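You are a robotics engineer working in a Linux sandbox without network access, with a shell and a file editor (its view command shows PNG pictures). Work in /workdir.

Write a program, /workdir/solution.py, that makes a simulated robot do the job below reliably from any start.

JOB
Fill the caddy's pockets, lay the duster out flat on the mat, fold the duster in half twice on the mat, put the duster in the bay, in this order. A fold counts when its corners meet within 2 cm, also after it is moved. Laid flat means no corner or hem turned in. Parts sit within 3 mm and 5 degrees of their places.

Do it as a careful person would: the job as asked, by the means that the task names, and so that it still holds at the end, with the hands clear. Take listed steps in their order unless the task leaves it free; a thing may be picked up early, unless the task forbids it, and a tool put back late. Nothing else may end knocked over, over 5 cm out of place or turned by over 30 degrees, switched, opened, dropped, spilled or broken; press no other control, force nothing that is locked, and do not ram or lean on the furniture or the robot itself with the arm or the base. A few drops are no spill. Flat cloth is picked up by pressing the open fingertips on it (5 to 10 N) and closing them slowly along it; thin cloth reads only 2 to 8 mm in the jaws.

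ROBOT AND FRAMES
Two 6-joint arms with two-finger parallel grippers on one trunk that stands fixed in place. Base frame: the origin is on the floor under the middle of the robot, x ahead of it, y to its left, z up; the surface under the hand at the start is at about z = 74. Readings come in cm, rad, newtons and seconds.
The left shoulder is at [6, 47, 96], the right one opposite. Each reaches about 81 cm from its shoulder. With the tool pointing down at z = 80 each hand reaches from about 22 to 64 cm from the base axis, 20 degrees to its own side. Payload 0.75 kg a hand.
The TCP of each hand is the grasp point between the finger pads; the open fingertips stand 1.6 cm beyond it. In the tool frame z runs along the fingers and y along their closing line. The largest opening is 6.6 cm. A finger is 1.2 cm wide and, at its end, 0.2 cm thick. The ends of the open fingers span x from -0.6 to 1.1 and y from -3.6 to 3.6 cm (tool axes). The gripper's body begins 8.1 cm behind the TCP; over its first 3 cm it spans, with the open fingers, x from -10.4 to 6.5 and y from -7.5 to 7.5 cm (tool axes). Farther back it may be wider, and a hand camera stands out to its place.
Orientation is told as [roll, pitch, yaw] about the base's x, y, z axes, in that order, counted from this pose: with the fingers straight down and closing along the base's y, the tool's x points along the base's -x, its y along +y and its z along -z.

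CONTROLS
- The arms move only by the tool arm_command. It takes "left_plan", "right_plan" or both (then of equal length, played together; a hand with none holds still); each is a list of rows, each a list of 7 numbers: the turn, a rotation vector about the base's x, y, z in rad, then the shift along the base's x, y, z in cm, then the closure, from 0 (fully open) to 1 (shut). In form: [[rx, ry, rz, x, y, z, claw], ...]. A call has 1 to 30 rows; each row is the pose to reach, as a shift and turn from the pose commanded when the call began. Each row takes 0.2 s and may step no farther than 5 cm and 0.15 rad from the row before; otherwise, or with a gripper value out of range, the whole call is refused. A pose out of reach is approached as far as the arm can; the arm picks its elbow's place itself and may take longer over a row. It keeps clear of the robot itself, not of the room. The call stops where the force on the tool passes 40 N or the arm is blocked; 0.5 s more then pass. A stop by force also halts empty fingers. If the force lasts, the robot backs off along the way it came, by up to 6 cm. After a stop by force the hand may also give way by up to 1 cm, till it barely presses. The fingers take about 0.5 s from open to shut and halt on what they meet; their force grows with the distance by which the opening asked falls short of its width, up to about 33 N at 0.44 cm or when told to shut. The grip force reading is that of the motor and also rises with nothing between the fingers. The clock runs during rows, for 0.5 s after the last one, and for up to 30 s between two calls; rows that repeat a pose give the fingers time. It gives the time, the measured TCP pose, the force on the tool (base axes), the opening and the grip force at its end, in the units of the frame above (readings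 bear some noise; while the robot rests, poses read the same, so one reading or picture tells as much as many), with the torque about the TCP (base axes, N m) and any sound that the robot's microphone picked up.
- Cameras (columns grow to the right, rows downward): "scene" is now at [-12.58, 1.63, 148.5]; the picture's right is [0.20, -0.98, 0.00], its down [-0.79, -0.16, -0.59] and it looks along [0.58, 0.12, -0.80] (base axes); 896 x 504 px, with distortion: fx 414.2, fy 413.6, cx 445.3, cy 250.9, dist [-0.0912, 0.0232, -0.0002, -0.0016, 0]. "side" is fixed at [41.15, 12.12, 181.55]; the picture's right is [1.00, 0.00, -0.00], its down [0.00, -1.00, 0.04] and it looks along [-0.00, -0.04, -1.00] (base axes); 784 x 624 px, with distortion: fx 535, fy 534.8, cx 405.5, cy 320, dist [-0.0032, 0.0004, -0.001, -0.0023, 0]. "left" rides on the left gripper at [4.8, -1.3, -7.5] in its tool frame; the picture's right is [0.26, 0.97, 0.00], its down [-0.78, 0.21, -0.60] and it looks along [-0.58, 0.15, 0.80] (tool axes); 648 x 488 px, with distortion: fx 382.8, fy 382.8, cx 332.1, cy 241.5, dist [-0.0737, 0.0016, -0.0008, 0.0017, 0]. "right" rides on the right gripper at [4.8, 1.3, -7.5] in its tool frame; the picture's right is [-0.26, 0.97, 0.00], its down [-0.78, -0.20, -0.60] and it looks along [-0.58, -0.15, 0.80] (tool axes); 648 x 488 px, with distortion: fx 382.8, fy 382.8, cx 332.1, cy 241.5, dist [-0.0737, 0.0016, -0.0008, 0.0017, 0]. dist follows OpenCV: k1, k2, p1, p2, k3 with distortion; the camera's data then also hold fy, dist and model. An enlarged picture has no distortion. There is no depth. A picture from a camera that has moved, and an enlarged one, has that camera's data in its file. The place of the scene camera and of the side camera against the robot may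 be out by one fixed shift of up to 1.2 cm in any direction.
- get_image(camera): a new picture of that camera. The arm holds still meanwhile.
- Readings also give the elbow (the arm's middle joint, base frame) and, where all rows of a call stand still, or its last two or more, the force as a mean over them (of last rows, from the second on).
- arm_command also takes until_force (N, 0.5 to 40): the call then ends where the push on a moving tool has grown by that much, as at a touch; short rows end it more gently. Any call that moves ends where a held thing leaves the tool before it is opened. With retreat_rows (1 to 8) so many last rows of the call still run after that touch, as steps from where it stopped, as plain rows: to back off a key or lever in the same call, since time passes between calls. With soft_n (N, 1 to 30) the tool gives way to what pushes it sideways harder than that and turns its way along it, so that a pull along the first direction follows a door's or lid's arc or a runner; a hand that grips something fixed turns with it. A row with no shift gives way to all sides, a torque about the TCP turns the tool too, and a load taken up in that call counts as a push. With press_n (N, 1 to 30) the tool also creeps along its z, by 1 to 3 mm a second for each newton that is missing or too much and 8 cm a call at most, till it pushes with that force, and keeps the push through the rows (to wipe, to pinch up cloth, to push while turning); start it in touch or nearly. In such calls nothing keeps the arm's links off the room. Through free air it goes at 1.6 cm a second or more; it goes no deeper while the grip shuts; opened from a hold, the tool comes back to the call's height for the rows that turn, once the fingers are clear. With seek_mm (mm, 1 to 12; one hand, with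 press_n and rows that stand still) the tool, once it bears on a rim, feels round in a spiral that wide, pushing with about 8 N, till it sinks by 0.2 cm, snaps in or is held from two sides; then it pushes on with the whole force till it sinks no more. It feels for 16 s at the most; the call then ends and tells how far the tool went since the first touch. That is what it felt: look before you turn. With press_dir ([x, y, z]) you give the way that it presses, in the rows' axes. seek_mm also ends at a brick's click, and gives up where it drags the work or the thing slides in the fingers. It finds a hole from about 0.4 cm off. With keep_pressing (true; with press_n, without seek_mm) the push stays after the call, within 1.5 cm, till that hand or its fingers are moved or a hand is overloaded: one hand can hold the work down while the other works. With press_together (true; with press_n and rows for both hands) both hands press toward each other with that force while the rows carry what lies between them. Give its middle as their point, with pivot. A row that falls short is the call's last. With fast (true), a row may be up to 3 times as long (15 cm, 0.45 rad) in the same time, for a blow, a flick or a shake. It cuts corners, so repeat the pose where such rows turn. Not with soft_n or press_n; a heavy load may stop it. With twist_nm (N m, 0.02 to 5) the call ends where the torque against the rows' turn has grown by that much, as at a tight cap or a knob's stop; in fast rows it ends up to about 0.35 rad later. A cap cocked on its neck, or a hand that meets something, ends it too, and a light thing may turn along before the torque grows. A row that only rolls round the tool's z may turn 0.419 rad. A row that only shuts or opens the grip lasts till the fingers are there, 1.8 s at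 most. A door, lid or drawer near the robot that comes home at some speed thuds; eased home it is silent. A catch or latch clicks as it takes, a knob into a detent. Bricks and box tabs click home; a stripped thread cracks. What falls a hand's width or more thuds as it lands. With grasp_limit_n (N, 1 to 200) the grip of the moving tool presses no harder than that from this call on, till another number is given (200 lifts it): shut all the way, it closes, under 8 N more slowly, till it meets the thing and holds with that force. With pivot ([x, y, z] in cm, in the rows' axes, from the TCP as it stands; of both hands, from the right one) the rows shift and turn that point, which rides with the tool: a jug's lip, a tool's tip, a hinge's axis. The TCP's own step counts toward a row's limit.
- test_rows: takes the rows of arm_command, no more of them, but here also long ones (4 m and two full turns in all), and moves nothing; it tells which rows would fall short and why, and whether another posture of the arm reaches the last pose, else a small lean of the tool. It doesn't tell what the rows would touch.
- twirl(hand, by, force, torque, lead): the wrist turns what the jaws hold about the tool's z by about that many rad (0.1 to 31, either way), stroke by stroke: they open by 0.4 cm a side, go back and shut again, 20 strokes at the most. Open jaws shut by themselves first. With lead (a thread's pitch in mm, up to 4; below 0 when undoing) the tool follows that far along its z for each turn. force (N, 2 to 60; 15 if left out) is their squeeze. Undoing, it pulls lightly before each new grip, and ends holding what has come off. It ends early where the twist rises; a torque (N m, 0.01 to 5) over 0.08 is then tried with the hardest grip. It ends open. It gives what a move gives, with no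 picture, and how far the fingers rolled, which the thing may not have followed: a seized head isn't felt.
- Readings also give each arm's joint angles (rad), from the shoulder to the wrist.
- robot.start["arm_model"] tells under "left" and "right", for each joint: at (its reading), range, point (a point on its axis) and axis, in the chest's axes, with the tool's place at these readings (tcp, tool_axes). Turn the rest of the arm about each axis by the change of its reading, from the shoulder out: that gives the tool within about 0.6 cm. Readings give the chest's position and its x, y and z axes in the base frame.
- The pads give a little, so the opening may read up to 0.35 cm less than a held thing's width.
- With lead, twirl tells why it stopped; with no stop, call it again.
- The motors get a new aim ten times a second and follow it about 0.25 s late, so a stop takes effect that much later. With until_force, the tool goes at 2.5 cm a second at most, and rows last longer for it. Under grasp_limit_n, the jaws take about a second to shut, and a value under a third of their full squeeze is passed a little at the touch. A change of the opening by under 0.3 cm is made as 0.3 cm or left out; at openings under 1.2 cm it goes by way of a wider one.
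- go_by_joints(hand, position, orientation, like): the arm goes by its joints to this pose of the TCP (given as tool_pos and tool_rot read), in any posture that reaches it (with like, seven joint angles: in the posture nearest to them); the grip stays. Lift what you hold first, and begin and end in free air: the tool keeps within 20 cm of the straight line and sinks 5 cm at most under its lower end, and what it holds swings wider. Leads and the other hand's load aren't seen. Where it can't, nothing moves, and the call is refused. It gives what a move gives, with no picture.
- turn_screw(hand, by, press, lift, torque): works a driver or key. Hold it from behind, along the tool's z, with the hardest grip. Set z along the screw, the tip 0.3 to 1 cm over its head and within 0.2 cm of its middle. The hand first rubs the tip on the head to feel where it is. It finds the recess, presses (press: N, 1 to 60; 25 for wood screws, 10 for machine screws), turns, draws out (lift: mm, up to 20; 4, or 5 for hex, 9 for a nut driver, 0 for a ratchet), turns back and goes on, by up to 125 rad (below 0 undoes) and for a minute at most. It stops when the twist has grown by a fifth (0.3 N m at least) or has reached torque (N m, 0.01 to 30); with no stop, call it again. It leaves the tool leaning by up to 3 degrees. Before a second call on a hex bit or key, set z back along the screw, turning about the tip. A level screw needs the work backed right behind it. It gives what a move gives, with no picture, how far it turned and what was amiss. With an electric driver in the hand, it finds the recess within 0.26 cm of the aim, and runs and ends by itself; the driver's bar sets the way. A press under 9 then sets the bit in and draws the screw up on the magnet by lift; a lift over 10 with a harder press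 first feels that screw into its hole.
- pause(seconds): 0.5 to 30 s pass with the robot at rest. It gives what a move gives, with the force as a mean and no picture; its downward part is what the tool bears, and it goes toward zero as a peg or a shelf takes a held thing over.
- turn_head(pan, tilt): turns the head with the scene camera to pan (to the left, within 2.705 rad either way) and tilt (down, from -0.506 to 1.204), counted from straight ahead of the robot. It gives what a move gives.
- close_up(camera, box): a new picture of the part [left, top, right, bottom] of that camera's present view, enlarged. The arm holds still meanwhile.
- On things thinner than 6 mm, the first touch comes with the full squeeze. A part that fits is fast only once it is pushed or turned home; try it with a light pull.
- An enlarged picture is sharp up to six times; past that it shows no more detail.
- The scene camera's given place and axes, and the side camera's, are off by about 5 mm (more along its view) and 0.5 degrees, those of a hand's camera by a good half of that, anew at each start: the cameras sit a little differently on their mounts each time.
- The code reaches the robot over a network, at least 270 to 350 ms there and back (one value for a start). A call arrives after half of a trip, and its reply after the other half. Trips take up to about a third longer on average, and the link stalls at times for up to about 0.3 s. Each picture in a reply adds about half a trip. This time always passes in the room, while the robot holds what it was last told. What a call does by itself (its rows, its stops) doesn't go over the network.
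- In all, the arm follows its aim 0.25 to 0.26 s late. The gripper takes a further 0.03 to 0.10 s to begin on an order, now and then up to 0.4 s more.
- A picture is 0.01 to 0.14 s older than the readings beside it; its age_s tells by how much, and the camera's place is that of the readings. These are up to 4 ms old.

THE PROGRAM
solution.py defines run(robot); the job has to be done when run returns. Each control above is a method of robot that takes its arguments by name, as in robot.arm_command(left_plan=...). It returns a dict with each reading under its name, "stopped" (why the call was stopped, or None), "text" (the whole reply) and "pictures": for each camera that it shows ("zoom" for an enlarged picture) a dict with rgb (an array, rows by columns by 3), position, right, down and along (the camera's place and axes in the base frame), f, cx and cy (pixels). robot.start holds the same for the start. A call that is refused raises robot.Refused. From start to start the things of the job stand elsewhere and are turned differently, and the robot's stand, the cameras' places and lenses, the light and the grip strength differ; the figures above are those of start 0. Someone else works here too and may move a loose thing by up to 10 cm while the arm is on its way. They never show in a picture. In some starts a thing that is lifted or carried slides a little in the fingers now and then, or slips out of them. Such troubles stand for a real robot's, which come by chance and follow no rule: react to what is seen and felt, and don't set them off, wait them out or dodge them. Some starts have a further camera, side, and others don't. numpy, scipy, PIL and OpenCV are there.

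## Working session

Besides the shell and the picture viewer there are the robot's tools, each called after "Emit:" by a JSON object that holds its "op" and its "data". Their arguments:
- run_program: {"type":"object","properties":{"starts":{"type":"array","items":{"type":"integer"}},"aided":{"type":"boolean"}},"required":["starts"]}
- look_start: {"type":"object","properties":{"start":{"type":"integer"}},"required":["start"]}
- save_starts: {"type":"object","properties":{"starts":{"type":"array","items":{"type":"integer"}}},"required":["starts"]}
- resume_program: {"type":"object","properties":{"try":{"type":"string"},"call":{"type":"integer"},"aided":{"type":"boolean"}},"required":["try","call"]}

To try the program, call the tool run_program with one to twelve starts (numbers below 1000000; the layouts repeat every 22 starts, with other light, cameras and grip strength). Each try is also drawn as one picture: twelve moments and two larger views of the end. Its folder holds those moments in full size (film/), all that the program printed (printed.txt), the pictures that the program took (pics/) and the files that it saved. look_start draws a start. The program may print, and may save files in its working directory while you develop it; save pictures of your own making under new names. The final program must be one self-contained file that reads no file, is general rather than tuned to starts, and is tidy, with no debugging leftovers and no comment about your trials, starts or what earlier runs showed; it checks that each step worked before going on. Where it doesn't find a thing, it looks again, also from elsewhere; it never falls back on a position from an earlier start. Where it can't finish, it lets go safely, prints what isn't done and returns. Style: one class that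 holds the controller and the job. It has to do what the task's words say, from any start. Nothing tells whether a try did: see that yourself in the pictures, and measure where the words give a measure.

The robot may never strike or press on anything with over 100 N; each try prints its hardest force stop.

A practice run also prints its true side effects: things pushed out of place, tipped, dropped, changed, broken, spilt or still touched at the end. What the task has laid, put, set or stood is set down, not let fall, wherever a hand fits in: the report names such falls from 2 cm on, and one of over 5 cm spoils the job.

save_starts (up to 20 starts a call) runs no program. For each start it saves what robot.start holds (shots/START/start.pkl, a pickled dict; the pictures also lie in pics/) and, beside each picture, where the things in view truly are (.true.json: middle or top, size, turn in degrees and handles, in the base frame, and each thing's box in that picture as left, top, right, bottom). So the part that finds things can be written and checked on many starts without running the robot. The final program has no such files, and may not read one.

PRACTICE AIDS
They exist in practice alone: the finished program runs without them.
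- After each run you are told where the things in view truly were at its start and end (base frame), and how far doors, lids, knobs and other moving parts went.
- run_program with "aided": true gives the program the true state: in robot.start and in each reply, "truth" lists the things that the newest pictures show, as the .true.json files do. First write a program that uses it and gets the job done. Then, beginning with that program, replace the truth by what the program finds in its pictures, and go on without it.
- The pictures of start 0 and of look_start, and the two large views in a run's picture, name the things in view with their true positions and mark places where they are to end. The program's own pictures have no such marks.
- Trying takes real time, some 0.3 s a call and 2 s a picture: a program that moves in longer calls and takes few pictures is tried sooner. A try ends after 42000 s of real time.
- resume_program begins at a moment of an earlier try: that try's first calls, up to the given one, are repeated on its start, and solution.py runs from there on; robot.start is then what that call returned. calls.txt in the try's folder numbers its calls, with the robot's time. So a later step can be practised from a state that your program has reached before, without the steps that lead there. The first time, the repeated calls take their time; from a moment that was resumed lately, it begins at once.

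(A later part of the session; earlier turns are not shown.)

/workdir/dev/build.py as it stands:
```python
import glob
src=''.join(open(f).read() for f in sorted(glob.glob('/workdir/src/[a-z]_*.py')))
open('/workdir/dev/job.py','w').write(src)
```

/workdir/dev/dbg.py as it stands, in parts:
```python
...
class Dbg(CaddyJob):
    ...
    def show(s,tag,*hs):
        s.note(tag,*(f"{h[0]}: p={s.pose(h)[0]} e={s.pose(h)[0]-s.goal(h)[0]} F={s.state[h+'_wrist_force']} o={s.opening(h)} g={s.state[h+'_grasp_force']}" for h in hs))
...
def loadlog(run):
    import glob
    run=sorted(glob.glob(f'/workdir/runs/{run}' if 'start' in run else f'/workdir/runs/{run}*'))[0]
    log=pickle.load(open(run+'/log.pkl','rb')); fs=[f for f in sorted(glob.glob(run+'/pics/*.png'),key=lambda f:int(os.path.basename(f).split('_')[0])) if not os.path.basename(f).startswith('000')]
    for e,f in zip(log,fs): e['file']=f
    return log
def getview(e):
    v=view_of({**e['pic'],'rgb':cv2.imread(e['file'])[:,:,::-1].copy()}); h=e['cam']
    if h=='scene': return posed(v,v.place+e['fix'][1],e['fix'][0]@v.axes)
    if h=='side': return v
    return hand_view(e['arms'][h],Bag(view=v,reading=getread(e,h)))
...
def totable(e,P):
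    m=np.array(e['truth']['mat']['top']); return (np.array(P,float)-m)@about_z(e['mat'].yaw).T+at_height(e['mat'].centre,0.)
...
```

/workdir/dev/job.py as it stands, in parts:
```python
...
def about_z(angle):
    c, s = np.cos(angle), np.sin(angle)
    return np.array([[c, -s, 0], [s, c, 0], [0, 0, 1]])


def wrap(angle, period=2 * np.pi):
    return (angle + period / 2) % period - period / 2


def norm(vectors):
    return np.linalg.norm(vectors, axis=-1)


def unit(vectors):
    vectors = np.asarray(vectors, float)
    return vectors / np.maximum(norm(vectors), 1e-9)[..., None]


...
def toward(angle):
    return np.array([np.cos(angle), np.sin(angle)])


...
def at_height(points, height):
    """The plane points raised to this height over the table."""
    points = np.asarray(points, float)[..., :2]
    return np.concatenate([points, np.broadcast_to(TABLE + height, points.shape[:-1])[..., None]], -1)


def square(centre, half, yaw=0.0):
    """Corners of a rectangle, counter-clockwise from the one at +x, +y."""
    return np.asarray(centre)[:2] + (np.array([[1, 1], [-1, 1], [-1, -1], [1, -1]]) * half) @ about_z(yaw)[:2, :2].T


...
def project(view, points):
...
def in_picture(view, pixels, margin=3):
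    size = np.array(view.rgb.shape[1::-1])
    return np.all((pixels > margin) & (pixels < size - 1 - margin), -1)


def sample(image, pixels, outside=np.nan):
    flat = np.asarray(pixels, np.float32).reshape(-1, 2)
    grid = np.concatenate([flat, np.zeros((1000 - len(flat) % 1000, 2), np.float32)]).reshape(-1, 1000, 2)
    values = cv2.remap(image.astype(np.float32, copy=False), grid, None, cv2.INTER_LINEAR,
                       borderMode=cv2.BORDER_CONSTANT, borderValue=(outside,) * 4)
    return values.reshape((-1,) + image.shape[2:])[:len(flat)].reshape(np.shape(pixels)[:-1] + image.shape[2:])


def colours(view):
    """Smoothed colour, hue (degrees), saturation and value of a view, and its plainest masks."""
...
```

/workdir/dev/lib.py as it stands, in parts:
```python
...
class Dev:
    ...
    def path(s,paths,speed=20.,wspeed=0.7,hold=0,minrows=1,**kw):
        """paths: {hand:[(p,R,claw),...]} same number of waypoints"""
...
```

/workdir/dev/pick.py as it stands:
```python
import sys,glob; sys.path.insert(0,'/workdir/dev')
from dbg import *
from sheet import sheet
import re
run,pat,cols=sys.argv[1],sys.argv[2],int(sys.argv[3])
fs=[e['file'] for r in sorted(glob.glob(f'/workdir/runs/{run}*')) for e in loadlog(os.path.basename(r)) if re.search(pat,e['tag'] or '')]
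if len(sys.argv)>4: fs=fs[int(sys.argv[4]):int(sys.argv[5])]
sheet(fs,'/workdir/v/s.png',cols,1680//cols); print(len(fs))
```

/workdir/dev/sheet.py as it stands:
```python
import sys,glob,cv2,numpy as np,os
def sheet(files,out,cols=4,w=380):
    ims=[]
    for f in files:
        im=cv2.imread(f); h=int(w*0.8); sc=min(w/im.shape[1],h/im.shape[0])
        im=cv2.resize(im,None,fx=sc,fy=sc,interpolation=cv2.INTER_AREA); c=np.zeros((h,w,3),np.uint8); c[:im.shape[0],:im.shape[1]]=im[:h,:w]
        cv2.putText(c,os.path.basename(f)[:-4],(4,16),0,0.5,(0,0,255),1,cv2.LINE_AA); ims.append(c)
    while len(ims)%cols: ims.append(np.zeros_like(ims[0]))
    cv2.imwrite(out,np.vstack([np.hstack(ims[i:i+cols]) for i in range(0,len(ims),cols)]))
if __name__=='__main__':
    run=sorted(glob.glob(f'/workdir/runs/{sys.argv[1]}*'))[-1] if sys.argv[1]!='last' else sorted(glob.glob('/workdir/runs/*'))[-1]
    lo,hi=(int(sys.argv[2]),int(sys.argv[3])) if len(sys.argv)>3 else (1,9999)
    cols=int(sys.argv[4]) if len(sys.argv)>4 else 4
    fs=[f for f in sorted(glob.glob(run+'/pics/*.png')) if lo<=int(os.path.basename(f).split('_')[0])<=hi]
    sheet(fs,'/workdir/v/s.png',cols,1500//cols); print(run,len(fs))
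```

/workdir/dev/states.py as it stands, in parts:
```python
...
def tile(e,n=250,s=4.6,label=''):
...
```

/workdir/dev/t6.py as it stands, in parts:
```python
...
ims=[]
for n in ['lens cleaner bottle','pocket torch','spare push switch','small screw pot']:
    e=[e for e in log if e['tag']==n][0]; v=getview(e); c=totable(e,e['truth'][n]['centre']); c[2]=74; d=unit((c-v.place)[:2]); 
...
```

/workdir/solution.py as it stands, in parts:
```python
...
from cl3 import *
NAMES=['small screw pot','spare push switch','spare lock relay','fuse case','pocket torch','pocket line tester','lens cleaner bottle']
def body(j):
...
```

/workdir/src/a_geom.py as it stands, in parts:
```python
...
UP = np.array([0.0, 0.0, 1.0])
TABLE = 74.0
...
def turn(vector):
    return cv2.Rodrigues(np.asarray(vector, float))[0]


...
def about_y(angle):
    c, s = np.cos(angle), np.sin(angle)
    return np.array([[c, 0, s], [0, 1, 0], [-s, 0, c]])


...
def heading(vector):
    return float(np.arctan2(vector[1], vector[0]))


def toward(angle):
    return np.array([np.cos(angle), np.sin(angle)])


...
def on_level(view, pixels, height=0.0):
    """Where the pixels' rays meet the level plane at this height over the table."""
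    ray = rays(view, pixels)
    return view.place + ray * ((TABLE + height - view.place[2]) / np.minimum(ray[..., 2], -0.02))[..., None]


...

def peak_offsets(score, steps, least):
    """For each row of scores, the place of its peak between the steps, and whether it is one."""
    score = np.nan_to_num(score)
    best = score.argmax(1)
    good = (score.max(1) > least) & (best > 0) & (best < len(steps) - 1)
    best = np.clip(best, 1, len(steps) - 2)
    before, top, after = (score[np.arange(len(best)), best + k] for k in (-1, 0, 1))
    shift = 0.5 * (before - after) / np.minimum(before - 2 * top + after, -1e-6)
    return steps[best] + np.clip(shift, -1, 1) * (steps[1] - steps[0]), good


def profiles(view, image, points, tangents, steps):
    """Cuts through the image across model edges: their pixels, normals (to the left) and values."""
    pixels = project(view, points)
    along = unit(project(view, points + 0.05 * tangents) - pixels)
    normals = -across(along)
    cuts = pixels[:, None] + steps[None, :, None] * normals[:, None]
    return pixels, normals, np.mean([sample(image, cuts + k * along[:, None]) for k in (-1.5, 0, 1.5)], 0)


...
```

View /workdir/v/s.png

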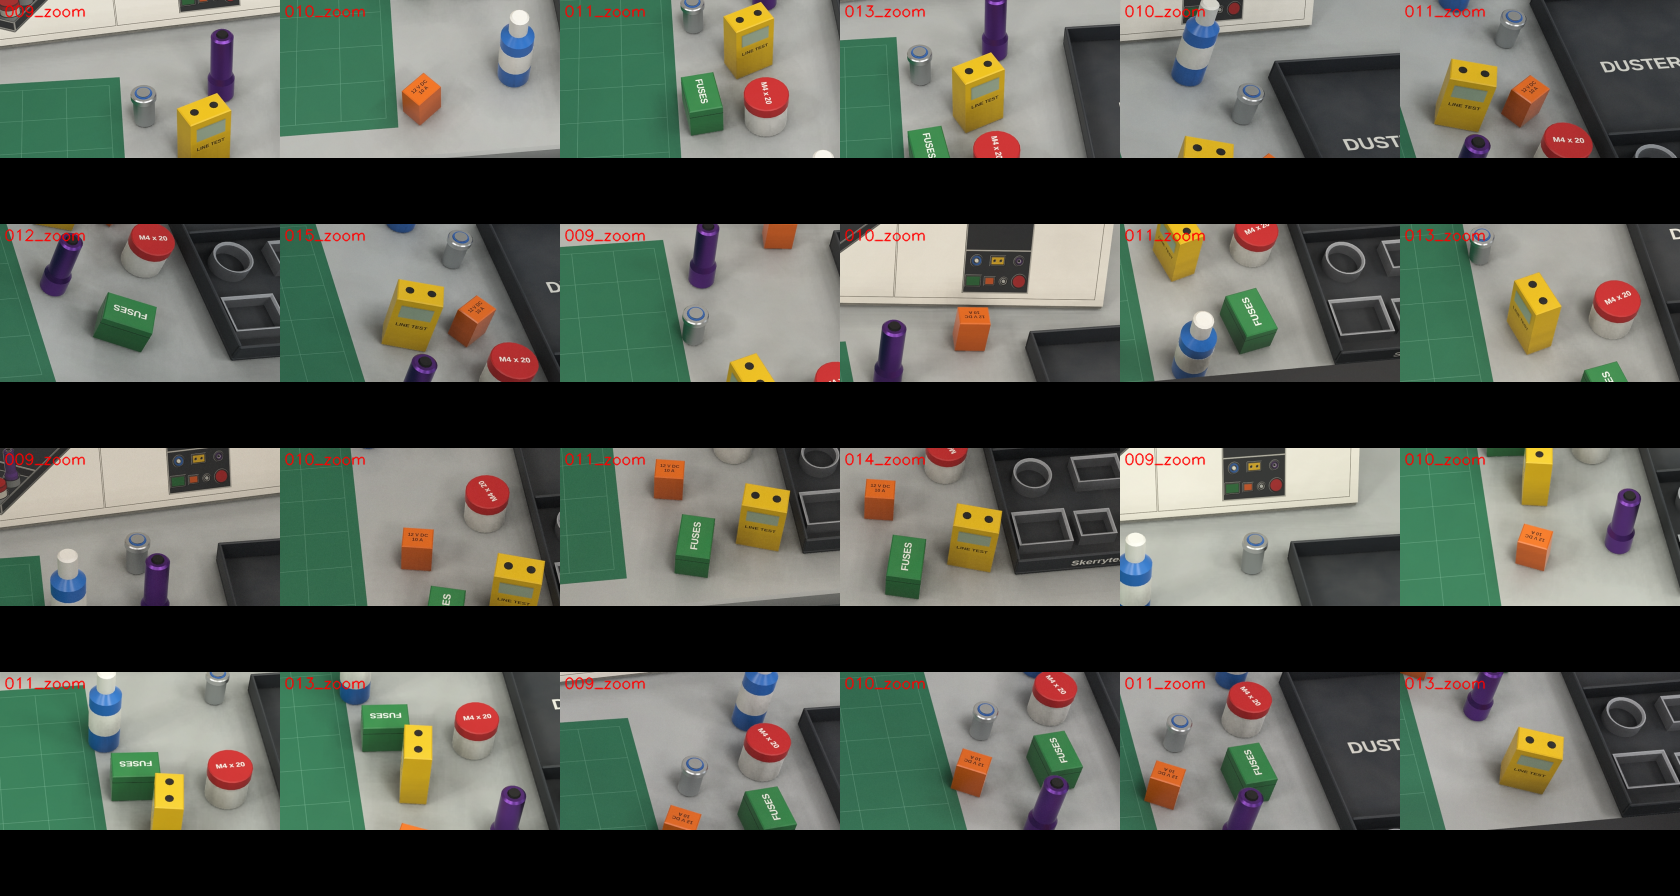

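```bash
cd /workdir; cat > src/c_parts.py <<'E'


# ---------------------------------------------------------------- the caddy and its parts

# Hue and its tolerance, then the ranges of saturation and of value.
PAINTS = {"red": (358, 11, 0.45, 1, 40, 255), "orange": (21, 10, 0.5, 1, 50, 255), "yellow": (46, 10, 0.5, 1, 50, 255),
          "green": (132, 16, 0.35, 1, 25, 255), "blue": (214, 16, 0.35, 1, 40, 255), "purple": (275, 22, 0.35, 1, 15, 255),
          "white": (0, 180, 0, 0.22, 85, 255), "steel": (0, 180, 0, 0.25, 45, 255), "black": (0, 180, 0, 1, 0, 70)}
CADDY_HALF, CADDY_WALL, CADDY_HEIGHT = np.array([16.8, 10.7]), 0.5, 2.4
DIVIDER, FLOOR, RIM, RIM_WIDTH = -2.9, 0.4, 2.0, 0.35


def perimeter(half, step):
    """Points round a circle of one half width or a rectangle of two, counter-clockwise."""
    if len(half) == 1:
        return half[0] * toward(np.linspace(0, 2 * np.pi, 40, endpoint=False)).T
    corners = square([0, 0], half)
    return np.vstack([np.linspace(a, b, int(norm(b - a) / step), endpoint=False)
                      for a, b in zip(corners, np.roll(corners, -1, 0))])


def make_part(name, half, pocket, grip, key, *levels):
    """An upright body as a mesh. Levels are (height, half width, paint from there on), from the foot up."""
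    levels = [(0, 0, levels[0][2]), *levels, (levels[-1][0], 0, None)]
    rings, paints = [], []
    for low, high in zip(levels, levels[1:]):
        count = int(np.ceil(norm(np.subtract(high[:2], low[:2])) / 0.3))
        rings += list(np.linspace(low[:2], high[:2], count, endpoint=False))
        paints += [PAINTS[low[2]]] * count
    rings, section = np.array(rings + [levels[-1][:2]]), perimeter(half, 0.3) / half[0]
    grid = np.dstack([rings[:, 1, None, None] * section, np.tile(rings[:, :1], len(section))])
    ahead = np.roll(grid, -1, 1)
    normals = unit(np.cross(ahead[1:] - grid[:-1], grid[1:] - ahead[:-1]))
    faces = np.arange(normals.size // 3).reshape(normals.shape[:2])
    part = Bag(name=name, half=np.array(half), height=rings[-1, 0], pocket=np.array(pocket), grip=grip, key=PAINTS[key],
               rings=rings, normals=normals.reshape(-1, 3), paints=np.repeat(paints, len(section), 0),
               middles=(grid[1:] + grid[:-1] + ahead[1:] + ahead[:-1]).reshape(-1, 3) / 4)
    starts, ends = (np.vstack([a.reshape(-1, 3), b.reshape(-1, 3)]) for a, b in ((grid[1:-1], grid[:-1]), (ahead[1:-1], grid[1:])))
    part.sides = np.stack([np.r_[faces[1:].ravel(), np.roll(faces, 1, 1).ravel()], np.r_[faces[:-1].ravel(), faces.ravel()]], 1)
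    part.points, part.tangents = (starts + ends) / 2, unit(ends - starts)
    left, right = part.sides.T
    part.convex = np.sum(np.cross(part.normals[left], part.normals[right]) * part.tangents, 1) > 1e-3
    part.painted = np.any(part.paints[left] != part.paints[right], 1)
    part.creased = np.sum(part.normals[left] * part.normals[right], 1) < 0.5
    return part


def make_box(name, half, height, pocket, grip, paint):
    return make_part(name, half, pocket, grip, paint, (0, half[0], paint), (height, half[0], paint))


# In the leaflet's order, each with its pocket in the caddy's frame and the height of the fingertips on it.
PARTS = [
    make_part("screw pot", [2.15], [-12.85, -7.25], 2.1, "red",
              (0, 2.05, "white"), (2.9, 2.05, "red"), (2.9, 2.15, "red"), (4.05, 2.15, "red")),
    make_part("push switch", [1.25], [-12.85, -2.25], 2.0, "blue", (0, 1.05, "steel"), (3.0, 1.05, "steel"),
              (3.0, 1.25, "steel"), (3.4, 1.25, "steel"), (3.55, 0.83, "blue"), (3.55, 0.65, "steel"), (3.6, 0.6, "steel")),
    make_box("lock relay", [1.15, 1.45], 3.8, [-12.85, 2.25], 2.0, "orange"),
    make_box("fuse case", [1.6, 2.3], 3.6, [-12.85, 7.55], 2.0, "green"),
    make_part("torch", [1.35], [-6.3, -6.65], 4.6, "purple", (0, 1.35, "purple"), (2.1, 1.35, "purple"),
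              (2.7, 1.1, "purple"), (7.3, 1.1, "purple"), (7.45, 0.6, "black"), (7.6, 0.58, "black")),
    make_box("line tester", [1.3, 2.1], 6.8, [-6.3, 0.15], 4.2, "yellow"),
    make_part("lens cleaner", [1.6], [-6.3, 6.93], 4.4, "blue", (0, 1.6, "blue"), (2.3, 1.6, "white"), (5.2, 1.6, "blue"),
              (6.6, 1.6, "blue"), (7.4, 0.9, "white"), (9.6, 0.9, "white"))]


def has_paint(rgb, paint):
    hue, sat, val = np.moveaxis(cv2.cvtColor(np.nan_to_num(rgb, nan=-1).astype(np.float32), cv2.COLOR_RGB2HSV), -1, 0)
    middle, spread, least_sat, most_sat, least_val, most_val = np.moveaxis(paint, -1, 0)
    return ((np.abs(wrap(hue - middle, 360)) <= spread) & (sat >= least_sat) & (sat <= most_sat)
            & (val >= least_val) & (val <= most_val))
E
python3 dev/build.py; cat > dev/pv.py <<'E'
import sys,glob; sys.path.insert(0,'/workdir/dev')
from dbg import *
TN=dict(zip([p.name for p in PARTS],['small screw pot','spare push switch','spare lock relay','fuse case','pocket torch','pocket line tester','lens cleaner bottle']))
def truepose(e,p):
    t=e['truth'].get(TN[p.name])
    if not t: return None
    return at_height(totable(e,t['centre']),t['foot_top_z'][0]-74),about_z(np.radians(t['yaw'])-np.pi/2+e['mat'].yaw)
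def logs(pat): return [(os.path.basename(r),e) for r in sorted(glob.glob(f'/workdir/runs/{pat}*')) for e in loadlog(os.path.basename(r))]
E
cat > dev/t1.py <<'E'
from pv import *
from collections import defaultdict
S=defaultdict(list); inv={v:k for k,v in PAINTS.items()}
for r,e in logs('024'):
    if not (e['tag'] or '').startswith(('zoom','hand')): continue
    v=getview(e); m=colours(v)
    for p in PARTS:
        if TN[p.name] not in e['tag']: continue
        o,R=truepose(e,p); P=p.middles@R.T+o; f=np.sum((p.normals@R.T)*unit(v.place-P),1)>.3
        px=project(v,P); f&=in_picture(v,px); c=sample(m.smooth,px)
        hsv=cv2.cvtColor(np.nan_to_num(c)[None],cv2.COLOR_RGB2HSV)[0]
        for pa in set(map(tuple,p.paints)):
            k=f&(p.paints==pa).all(1)
            if k.sum()>8:
                h=hsv[k]; h[:,0]=wrap(h[:,0]-pa[0],360)+pa[0]; S[p.name,inv[pa],e['cam']].append(np.percentile(h,[20,50,80],axis=0))
    if e['tag'].startswith('zoom') and 'case' in e['tag']:
        hsv=np.dstack([m.hue,m.sat,m.val]); g=(m.hue>148)&m.green
        if g.sum()>5000: print(r,'mat',np.percentile(hsv[m.green],[20,50,80],axis=0).T.ravel(),'case',S['fuse case','green','scene'][-1].T.ravel())
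for k in sorted(S):
    a=np.array(S[k]); print(k,len(a),'lo',a[:,0].min(0),'med',np.median(a[:,1],0),'hi',a[:,2].max(0))
E
cd dev; python3 t1.py; cd ..; python3 dev/pick.py 024_start10 'hand' 4
```

```text
024_start0 mat [148.74 149.24 149.68   0.51   0.52   0.53 114.43 116.65 118.53] case [129.59 132.17 133.9    0.46   0.53   0.55  98.42 139.8  141.68]
024_start10 mat [134.85 149.86 150.63   0.49   0.51   0.53  97.83 109.01 113.45] case [132.15 134.15 135.28   0.43   0.53   0.55  74.38 122.57 124.96]
024_start3 mat [144.43 146.58 147.45   0.49   0.5    0.52 103.8  105.31 107.7 ] case [124.01 129.89 130.83   0.36   0.51   0.54  83.02 124.   127.85]
024_start7 mat [146.73 147.22 147.72   0.52   0.52   0.53 119.3  127.27 130.3 ] case [126.07 130.72 131.54   0.38   0.53   0.55  85.2  147.45 153.46]
024_start9 mat [132.28 147.07 149.57   0.45   0.49   0.52  82.61 102.3  125.95] case [127.89 132.   133.35   0.26   0.44   0.54  76.12 118.82 130.04]
('fuse case', 'green', 'right') 6 lo [112.86   0.17 100.1 ] med [131.4    0.52 122.94] hi [136.43   0.54 153.11]
('fuse case', 'green', 'scene') 6 lo [124.01   0.26  74.38] med [131.36   0.52 123.28] hi [135.28   0.55 153.46]
('lens cleaner', 'blue', 'right') 4 lo [ 40.14   0.07 132.47] med [213.69   0.69 155.31] hi [215.95   0.76 214.7 ]
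('lens cleaner', 'blue', 'scene') 6 lo [210.2    0.42  80.62] med [215.5    0.66 133.12] hi [217.99   0.77 194.75]
('lens cleaner', 'white', 'right') 4 lo [ 37.18   0.04 156.75] med [ 48.63   0.07 203.97] hi [167.04   0.1  220.02]
('lens cleaner', 'white', 'scene') 6 lo [ 27.38   0.03 108.55] med [ 44.69   0.06 170.36] hi [ 78.54   0.1  250.62]
('line tester', 'yellow', 'right') 6 lo [ 44.74   0.7  138.83] med [ 46.38   0.83 208.99] hi [ 49.45   0.84 230.37]
('line tester', 'yellow', 'scene') 6 lo [ 43.46   0.68 124.07] med [ 45.93   0.8  160.64] hi [ 48.5    0.85 248.39]
('lock relay', 'orange', 'right') 5 lo [ 21.24   0.81 151.96] med [ 22.56   0.84 212.93] hi [ 24.4    0.86 224.34]
('lock relay', 'orange', 'scene') 6 lo [ 17.88   0.64 111.07] med [ 20.97   0.79 166.63] hi [ 24.     0.84 246.54]
('push switch', 'blue', 'right') 5 lo [116.68   0.04 101.41] med [217.61   0.17 130.67] hi [219.45   0.65 150.09]
('push switch', 'blue', 'scene') 6 lo [203.87   0.07 136.09] med [217.15   0.58 152.51] hi [220.02   0.67 171.51]
('push switch', 'steel', 'right') 5 lo [-148.36    0.03   85.68] med [ 56.15   0.06 104.98] hi [149.46   0.36 149.36]
('push switch', 'steel', 'scene') 6 lo [30.71  0.02 92.94] med [ 72.06   0.05 132.98] hi [165.93   0.32 156.98]
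('screw pot', 'red', 'right') 6 lo [359.27   0.46 163.57] med [360.07   0.71 187.51] hi [364.12   0.73 216.44]
('screw pot', 'red', 'scene') 6 lo [359.33   0.57 167.4 ] med [360.34   0.73 199.78] hi [362.18   0.75 212.07]
('screw pot', 'white', 'scene') 6 lo [ 36.33   0.04 125.89] med [ 46.86   0.08 145.43] hi [ 65.95   0.12 172.33]
('torch', 'black', 'right') 6 lo [-159.05    0.03   34.32] med [26.07  0.08 41.57] hi [151.01   0.53  63.3 ]
('torch', 'black', 'scene') 6 lo [-87.55   0.03  33.7 ] med [26.92  0.07 45.8 ] hi [53.62  0.16 52.96]
('torch', 'purple', 'right') 6 lo [257.98   0.27  58.78] med [271.33   0.54  84.46] hi [276.02   0.63 101.5 ]
('torch', 'purple', 'scene') 6 lo [255.43   0.46  57.91] med [271.45   0.57  88.94] hi [275.75   0.61 105.93]
6
```

View /workdir/v/s.png

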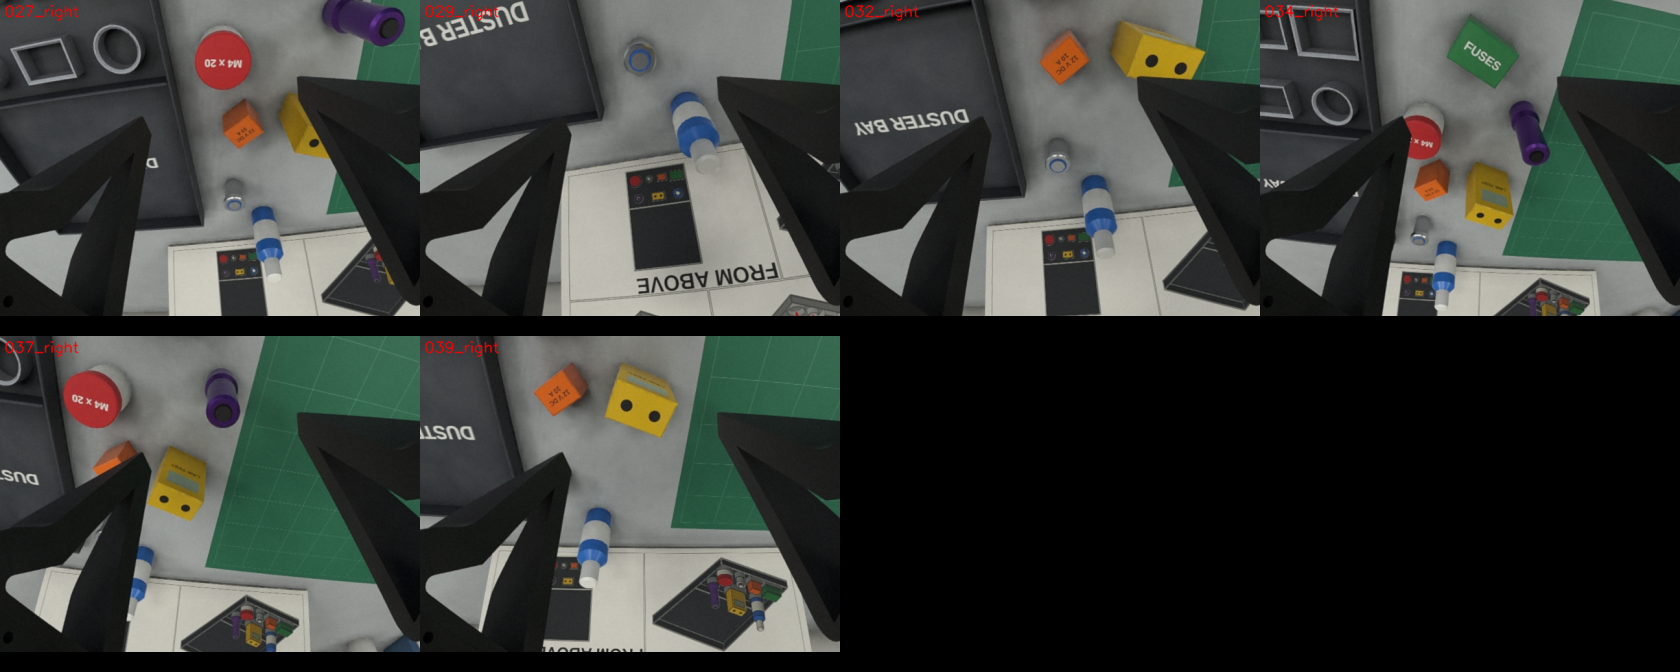

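```bash
cd /workdir; python3 - <<'E'
s=open('src/a_geom.py').read()
old=s[s.index('def peak_offsets'):s.index('def profiles')]
new='''def peak_offsets(score, steps, least, weight=1.0):
    """For each row of scores, the place of its best peak between the steps, and whether it has one."""
    score = np.nan_to_num(score)
    peaks = (score == ndimage.maximum_filter1d(score, 3, 1)) & (score > least)
    rating = (score * weight * peaks)[:, 1:-1]
    best = rating.argmax(1) + 1
    before, top, after = (score[np.arange(len(best)), best + k] for k in (-1, 0, 1))
    shift = 0.5 * (before - after) / np.minimum(before - 2 * top + after, -1e-6)
    return steps[best] + np.clip(shift, -1, 1) * (steps[1] - steps[0]), rating.max(1) > 0


'''
s=s.replace(old,new); open('src/a_geom.py','w').write(s)
s=open('src/c_parts.py').read()
s=s.replace('''"green": (132, 16, 0.35, 1, 25, 255), "blue": (214, 16, 0.35, 1, 40, 255), "purple": (275, 22, 0.35, 1, 15, 255),''','''"green": (128, 13, 0.3, 1, 25, 255), "blue": (215, 16, 0.3, 1, 40, 255), "purple": (270, 22, 0.25, 1, 15, 255),''').replace('"red": (358, 11','"red": (0, 10')
s=s.replace('''    hue, sat, val = np.moveaxis(cv2.cvtColor(np.nan_to_num(rgb, nan=-1).astype(np.float32), cv2.COLOR_RGB2HSV), -1, 0)
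''','''    flat = np.nan_to_num(rgb, nan=-1).astype(np.float32).reshape(-1, 1, 3)
    hue, sat, val = np.moveaxis(cv2.cvtColor(flat, cv2.COLOR_RGB2HSV).reshape(rgb.shape), -1, 0)
''')
s+='''

def placed(pose, points):
    return pose[0] + np.asarray(points) @ pose[1].T


def within(pose, points):
    return (np.asarray(points) - pose[0]) @ pose[1]


def joined(first, second):
    return placed(first, second[0]), first[1] @ second[1]


def undone(pose):
    return -pose[0] @ pose[1], pose[1].T


def block_distance(points, half, height):
    """How far points lie outside an upright cylinder or box that stands on the origin."""
    flat = norm(points[..., :2])[..., None] if len(half) == 1 else np.abs(points[..., :2])
    out = np.concatenate([flat - half, np.abs(points[..., 2:] - height / 2) - height / 2], -1)
    return norm(np.maximum(out, 0)) + np.minimum(out.max(-1), 0)


def is_hidden(part, points, eye):
    """Which points, in the part's frame, the part itself hides from the eye."""
    steps = points + np.arange(0.4, 6, 0.4)[:, None, None] * unit(eye - points)
    scale = np.interp(steps[..., 2], *part.rings[part.rings[:, 0] > 0].T) / part.half[0]
    flat = norm(steps[..., :2])[..., None] if len(part.half) == 1 else np.abs(steps[..., :2])
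    return np.any(np.all(flat < scale[..., None] * part.half - 0.1, -1) & (np.abs(steps[..., 2] / part.height - 0.5) < 0.48), 0)


def match_part(view, part, pose, reach):
    """Edges in the picture, with the right paint beside them, near those that the part would show."""
    eye = within(pose, view.place)
    facing = np.sum(part.normals * unit(eye - part.middles), 1)[part.sides]
    front = facing > 0
    shown = np.where(front.all(1), (part.painted | part.creased) & (facing.min(1) > 0.15), front.any(1) & part.convex)
    shown[shown] = ~is_hidden(part, part.points[shown], eye)
    shown[shown] = in_picture(view, project(view, placed(pose, part.points[shown])))
    if shown.sum() < 10:
        return None
    steps = np.arange(-int(reach) - 2.0, int(reach) + 2.1)
    pixels, normals, cut = profiles(view, colours(view).smooth, placed(pose, part.points[shown]),
                                    part.tangents[shown] @ pose[1].T, steps)
    contrast = norm(cut[:, 3:-1] - cut[:, 1:-3]) / (norm(cut[:, 2:-2]) + 60)
    paints, front = part.paints[part.sides[shown]], front[shown]
    weight = np.exp(-(steps[2:-2] / reach) ** 2)
    for side, beside in enumerate((cut[:, 4:], cut[:, :-4])):
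        own, other = (has_paint(beside, paints[:, k, None]) for k in (side, 1 - side))
        weight = weight * np.where(front[:, side, None], own, 1 - 0.7 * other)
    offsets, good = peak_offsets(contrast, steps[2:-2], 0.045, weight)
    return Bag(points=part.points[shown][good], normals=normals[good], pixels=(pixels + offsets[:, None] * normals)[good],
               count=int(shown.sum()))


def match_caddy(view, pose, reach):
    """Edges in the picture near the pockets' bright rims and the dark tray's outline."""
    loops = [(part.pocket + perimeter(part.half + RIM_WIDTH, 0.3), RIM, 1) for part in PARTS]
    loops.append((perimeter(CADDY_HALF, 0.5), CADDY_HEIGHT, -1))
    points = np.vstack([at_height((loop + np.roll(loop, -1, 0)) / 2, height - TABLE) for loop, height, _ in loops])
    tangents = np.vstack([at_height(unit(np.roll(loop, -1, 0) - loop), -TABLE) for loop, _, _ in loops])
    sign = np.concatenate([np.full(len(loop), sign) for loop, _, sign in loops])
    shown = (sign > 0) | (np.sum(np.cross(tangents, UP) * (within(pose, view.place) - points), 1) < -0.5)
    shown &= in_picture(view, project(view, placed(pose, points))) & ((placed(pose, points) - view.place) @ view.axes[:, 2] > 3)
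    if shown.sum() < 10:
        return None
    steps = np.arange(-int(reach) - 2.0, int(reach) + 2.1)
    pixels, normals, cut = profiles(view, colours(view).smooth, placed(pose, points[shown]), tangents[shown] @ pose[1].T, steps)
    light, grey = cut.mean(2), np.ptp(cut, axis=2) < 0.25 * cut.max(2)
    contrast = sign[shown, None] * (light[:, 3:-1] - light[:, 1:-3]) / (light[:, 2:-2] + 30)
    offsets, good = peak_offsets(contrast, steps[2:-2], 0.1, np.exp(-(steps[2:-2] / reach) ** 2) * (grey[:, 4:] & grey[:, :-4]))
    return Bag(points=points[shown][good], normals=normals[good], pixels=(pixels + offsets[:, None] * normals)[good],
               count=int(shown.sum()))


def fit_pose(views, matcher, pose, middle, doubt, reaches, frame=np.eye(3)):
    """The pose that brings a model's edges onto the pictures', and the share of them that then fit.

    The doubt tells how freely it may turn about its middle and shift, along the axes of the frame.
    """
    def changed(change):
        axes = turn(frame @ change[:3]) @ pose[1]
        return placed(pose, middle) + frame @ change[3:] - axes @ middle, axes

    def misses(change):
        return np.concatenate([np.sum((project(view, placed(changed(change), match.points)) - match.pixels) * match.normals, 1)
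                               for view, match in matches])

    change = np.zeros(6)
    for reach in reaches:
        scales = [view.focal[0] / norm(placed(pose, middle) - view.place) for view in views]
        matches = [(view, matcher(view, changed(change), max(reach * scale, 3))) for view, scale in zip(views, scales)]
        matches = [(view, match) for view, match in matches if match]
        if sum(len(match.points) for _, match in matches) < 12:
            return pose, 0.0
        slack = max(reach * min(scales) / 5, 0.7)
        for _ in range(6):
            now = misses(change)
            slopes = np.stack([misses(change + 1e-4 * step) - now for step in np.eye(6)], 1) / 1e-4
            weights = 1 / (slack ** 2 + now ** 2) / 4
            change = change - np.linalg.solve(slopes.T * weights @ slopes + np.diag(1 / doubt ** 2),
                                              slopes.T @ (weights * now) + change / doubt ** 2)
    return changed(change), np.sum(np.abs(misses(change)) < max(0.05 * min(scales), 1)) / sum(match.count for _, match in matches)


def paint_share(view, part, pose):
    """How much of the part's visible surface has its own paint in the picture."""
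    shown = np.sum(part.normals * unit(within(pose, view.place) - part.middles), 1) > 0.25
    pixels = project(view, placed(pose, part.middles))
    shown &= in_picture(view, pixels)
    if shown.sum() < 20:
        return 0.0
    return float(has_paint(sample(colours(view).smooth, pixels[shown]), part.paints[shown]).mean())


RESTING = np.array([1e-3, 1e-3, 1.0, 2.0, 2.0, 0.02])


def fit_part(views, part, pose, doubt=RESTING, reaches=(1.0, 0.5, 0.25, 0.1), frame=np.eye(3)):
    pose, share = fit_pose(views, lambda view, *rest: match_part(view, part, *rest), pose, part.height / 2 * UP, doubt, reaches, frame)
    return Bag(pose=pose, quality=share * np.mean([paint_share(view, part, pose) for view in views]) ** 0.5)


def fit_caddy(view, pose, reaches=(0.6, 0.3, 0.1)):
    pose, share = fit_pose([view], match_caddy, pose, np.array([-9.0, 0, 0]), RESTING, reaches)
    return Bag(pose=pose, quality=share)


def find_caddy(view, mat):
    """The largest dark patch on the bench beside the mat, fitted as the caddy."""
    grid = np.moveaxis(np.mgrid[-32:24:0.5, -85:-10:0.5], 0, -1) + mat.centre
    seen = sample(colours(view).smooth, project(view, at_height(grid, 1.2)), 255)
    dark = ndimage.binary_fill_holes((seen.max(2) < 105) & (np.ptp(seen, axis=2) < 25) & (grid[..., 0] > 21))
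    best = Bag(pose=None, quality=0.0)
    guesses = []
    for yaw in mat.yaw + np.arange(-0.6, 0.61, 0.05):
        local = np.abs(np.moveaxis(np.mgrid[-24:24.1:0.5, -24:24.1:0.5], 0, -1) @ about_z(yaw)[:2, :2]) - CADDY_HALF
        score = cv2.filter2D(dark * 1.0, -1, np.select([local.max(2) < 0, local.max(2) < 2.5], [1.0, -1.0]), borderType=cv2.BORDER_CONSTANT)
        guesses.append((score.max(), yaw, grid.reshape(-1, 2)[score.argmax()]))
    for _, yaw, centre in sorted(guesses, key=lambda guess: -guess[0])[:3]:
        best = max(best, fit_caddy(view, (at_height(centre, 0.0), about_z(yaw)), (1.5, 0.8, 0.4, 0.1)), key=lambda fit: fit.quality)
    return best


def attitudes(part, fallen):
    """Poses about the part's middle in which it may rest on a level top."""
    round_one = len(part.half) == 1
    if not fallen:
        tilts, yaws = [np.eye(3)], np.arange(1 if round_one else 4) * np.pi / 4
    else:
        tilts = [about_y(np.pi / 2) @ about_z(roll) for roll in ([0] if round_one else [0, np.pi / 2])]
        yaws = np.arange(8) * np.pi / (4 if round_one else 8)
    poses = []
    for axes in (about_z(yaw) @ tilt for tilt in tilts for yaw in yaws):
        offset = -axes @ (part.height / 2 * UP)
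        poses.append((offset - (part.points @ axes.T + offset)[:, 2].min() * UP, axes))
    return poses


def find_part(view, part, allowed, fallen):
    """The best fit of the part to the patches of its key paint; allowed tells where it may be."""
    labels, count = ndimage.label(ndimage.binary_closing(has_paint(colours(view).smooth, np.array(part.key)), iterations=2))
    sizes = np.bincount(labels.ravel(), minlength=count + 1)[1:]
    keyed = part.middles[np.all(part.paints == part.key, 1)]
    best, tried = Bag(pose=None, quality=0.0), 0
    for label in np.argsort(-sizes)[:30]:
        pixel = np.array(ndimage.center_of_mass(labels == label + 1))[::-1]
        if sizes[label] < 12 or tried >= 4 or not allowed(on_level(view, pixel, part.height / 2)):
            continue
        tried += 1
        for offset, axes in attitudes(part, fallen):
            spots = keyed @ axes.T + offset
            spot = on_level(view, pixel, spots[:, 2].mean() + 0.3)
            pose = (at_height(spot - spots.mean(0), 0.0) + offset, axes)
            best = max(best, fit_part([view], part, pose, reaches=(1.5, 0.8, 0.4, 0.1)), key=lambda fit: fit.quality)
    return best
'''
open('src/c_parts.py','w').write(s)
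s=open('src/a_geom.py').read()
s=s.replace("    return np.array([np.cos(angle), np.sin(angle)])","    return np.array([np.cos(angle), np.sin(angle)])")
open('src/a_geom.py','w').write(s)
E
python3 dev/build.py; cat >> dev/pv.py <<'E'
def draw(v,items,im=None):
    im=v.rgb[:,:,::-1].copy() if im is None else im
    for P,col in items:
        for q in project(v,P): 
            if np.all(np.abs(q)<5000): cv2.circle(im,(int(round(q[0]*16)),int(round(q[1]*16))),10,col,-1,cv2.LINE_AA,4)
    return im
def part_pts(v,p,pose):
    m=match_part(v,p,pose,3); return placed(pose,m.points) if m else np.zeros((0,3))
def perr(p,a,b):
    return np.r_[a[0]-b[0],np.degrees(wrap(heading(a[1][:,0])-heading(b[1][:,0]),np.pi)) if len(p.half)>1 else 0]
E
cat > dev/t1.py <<'E'
from pv import *
for r,e in logs('024'):
    v=getview(e); m=e['mat']
    if e['tag'] in('parts','all','caddy','pockets'):
        t0=time.time(); c=find_caddy(v,m); print(r,e['tag'],'caddy',c.pose and c.pose[0]-totable(e,[*(np.array(e['truth']['mat']['top'][:2])+[-.8,-46.5]),74]),c.pose and round(np.degrees(heading(c.pose[1][:,0])-m.yaw),2),round(c.quality,2),round(time.time()-t0,1))
    if e['tag']=='parts':
        for p in PARTS:
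            t0=time.time(); f=find_part(v,p,lambda q:q[0]<m.centre[0]+24 and q[1]<m.centre[1]+5,False); print('   ',p.name,f.pose and perr(p,f.pose,truepose(e,p)),round(f.quality,2),round(time.time()-t0,1))
E
cd dev; python3 t1.py
```

```text
024_start0 all caddy [-0.05  0.17 -0.01] 0.9 0.62 0.2
024_start0 parts caddy [-0.01 -0.02 -0.02] 0.51 0.48 0.1
    screw pot [-0.06 -0.03 -0.    0.  ] 0.59 0.0
    push switch [ 0.02  0.   -0.    0.  ] 0.55 0.1
    lock relay [-0.11 -0.01 -0.   -0.83] 0.84 0.1
    fuse case [-0.13  0.03 -0.    0.17] 0.72 0.1
    torch [ 0.09 -0.04 -0.    0.  ] 0.63 0.0
    line tester [-0.03  0.04 -0.   -0.3 ] 0.82 0.1
    lens cleaner [-0.09 -0.01 -0.    0.  ] 0.69 0.1
024_start0 caddy caddy [ 0.02 -0.07 -0.03] 0.42 0.49 0.2
024_start0 pockets caddy [-13.35   0.2   -0.  ] 0.02 0.61 0.1
024_start10 all caddy [-0.08  0.2  -0.01] 1.05 0.6 0.1
024_start10 parts caddy [-0.01 -0.02 -0.02] 0.62 0.51 0.1
    screw pot [-0.   -0.05 -0.    0.  ] 0.68 0.0
    push switch [ 0.    0.05 -0.    0.  ] 0.6 0.1
    lock relay [-0.07  0.03 -0.    0.65] 0.71 0.1
    fuse case [-0.05  0.07 -0.   -0.36] 0.56 0.1
    torch [ 0.   -0.09  0.    0.  ] 0.65 0.0
    line tester [-0.08  0.02 -0.   -0.32] 0.65 0.1
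    lens cleaner [-1.63  0.84  0.    0.  ] 0.17 0.1
024_start10 caddy caddy [ 0.02 -0.08 -0.03] 0.46 0.52 0.2
024_start10 pockets caddy [-10.23  -0.62   0.  ] 30.08 0.07 0.1
024_start14 all caddy [-0.01  0.17 -0.01] 0.91 0.6 0.1
024_start14 parts caddy [-0.   -0.02 -0.02] 0.59 0.49 0.1
    screw pot [-0.05 -0.05 -0.    0.  ] 0.6 0.1
    push switch [0.02 0.17 0.   0.  ] 0.21 0.1
    lock relay [ 0.09 -0.   -0.   -2.06] 0.84 0.1
    fuse case [-0.01  0.02 -0.    0.04] 0.65 0.1
    torch [ 0.1  -0.04 -0.    0.  ] 0.61 0.0
    line tester [-0.06  0.02 -0.   -0.49] 0.88 0.1
    lens cleaner [-0.03  0.01 -0.    0.  ] 0.61 0.1
024_start14 caddy caddy [ 0.03 -0.07 -0.03] 0.46 0.46 0.2
024_start14 pockets caddy [-9.37 -0.13 -0.  ] 4.03 0.15 0.1
024_start3 all caddy [-0.05  0.16 -0.01] 0.93 0.63 0.1
024_start3 parts caddy [-0.01 -0.03 -0.02] 0.55 0.47 0.2
    screw pot [-0.05  0.   -0.    0.  ] 0.55 0.0
    push switch [ 0.02  0.04 -0.    0.  ] 0.52 0.1
    lock relay [-0.08  0.03 -0.   -0.01] 0.82 0.1
    fuse case [-0.06 -0.05 -0.   -0.3 ] 0.74 0.1
    torch [ 0.07 -0.04 -0.    0.  ] 0.73 0.0
    line tester [-0.07 -0.03 -0.   -0.48] 0.82 0.1
    lens cleaner [ 1.28 -0.14  0.    0.  ] 0.11 0.1
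024_start3 caddy caddy [ 0.02 -0.08 -0.03] 0.45 0.46 0.2
024_start3 pockets caddy [-12.67  -0.82  -0.  ] 7.93 0.18 0.1
024_start7 all caddy [-0.14  0.24 -0.01] 1.08 0.61 0.2
024_start7 parts caddy [-0.02 -0.03 -0.02] 0.59 0.49 0.2
    screw pot [-0.11 -0.03 -0.    0.  ] 0.59 0.0
    push switch [-3.04 12.73  0.    0.  ] 0.09 0.1
    lock relay [-0.12  0.06 -0.    1.59] 0.67 0.1
    fuse case [-0.1  -0.02 -0.    0.25] 0.47 0.1
    torch [ 0.08 -0.03 -0.    0.  ] 0.72 0.0
    line tester [-0.06  0.03 -0.   -0.56] 0.91 0.1
    lens cleaner [ 1.49 -0.19  0.    0.  ] 0.14 0.1
024_start7 caddy caddy [ 0.01 -0.09 -0.03] 0.45 0.44 0.2
024_start7 pockets caddy [-13.33   0.1    0.  ] 0.03 0.56 0.1
024_start9 all caddy [-0.05  0.2  -0.01] 1.13 0.59 0.1
024_start9 parts caddy [-0.04 -0.03 -0.02] 0.61 0.52 0.1
    screw pot [-0.    0.02  0.    0.  ] 0.56 0.0
    push switch [-0.03 -0.01 -0.    0.  ] 0.41 0.1
    lock relay [-0.06  0.05 -0.    0.81] 0.81 0.1
    fuse case [-0.12  0.   -0.   -1.22] 0.54 0.1
    torch [ 0.07 -0.06 -0.    0.  ] 0.8 0.1
    line tester [-0.12 -0.03 -0.   -0.85] 0.75 0.1
    lens cleaner [-1.59  0.78  0.    0.  ] 0.14 0.1
024_start9 caddy caddy [-0.   -0.09 -0.02] 0.47 0.48 0.1
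024_start9 pockets caddy [-7.16 -0.86  0.  ] 24.29 0.07 0.1
```

```bash
cd /workdir; cat > dev/t2.py <<'E'
from pv import *
ims=[]
for r,e in logs('024_start0'):
    v=getview(e); m=e['mat']; pose=(totable(e,[*(np.array(e['truth']['mat']['top'][:2])+[-.8,-46.5]),74]),about_z(m.yaw))
    if e['tag'] in('caddy','pockets'):
        pts=[at_height(p.pocket+perimeter(p.half+RIM_WIDTH,.3),RIM-74) for p in PARTS]+[at_height(perimeter(CADDY_HALF,.5),z-74) for z in(0,2.4)]
        ims.append(cv2.resize(draw(v,[(placed(pose,np.vstack(pts)),(0,0,255))]),None,fx=1.6,fy=1.6,interpolation=cv2.INTER_CUBIC))
cv2.imwrite('/workdir/v/s.png',np.vstack(ims))
E
cd dev; python3 t2.py
```

```text
(no output)
```

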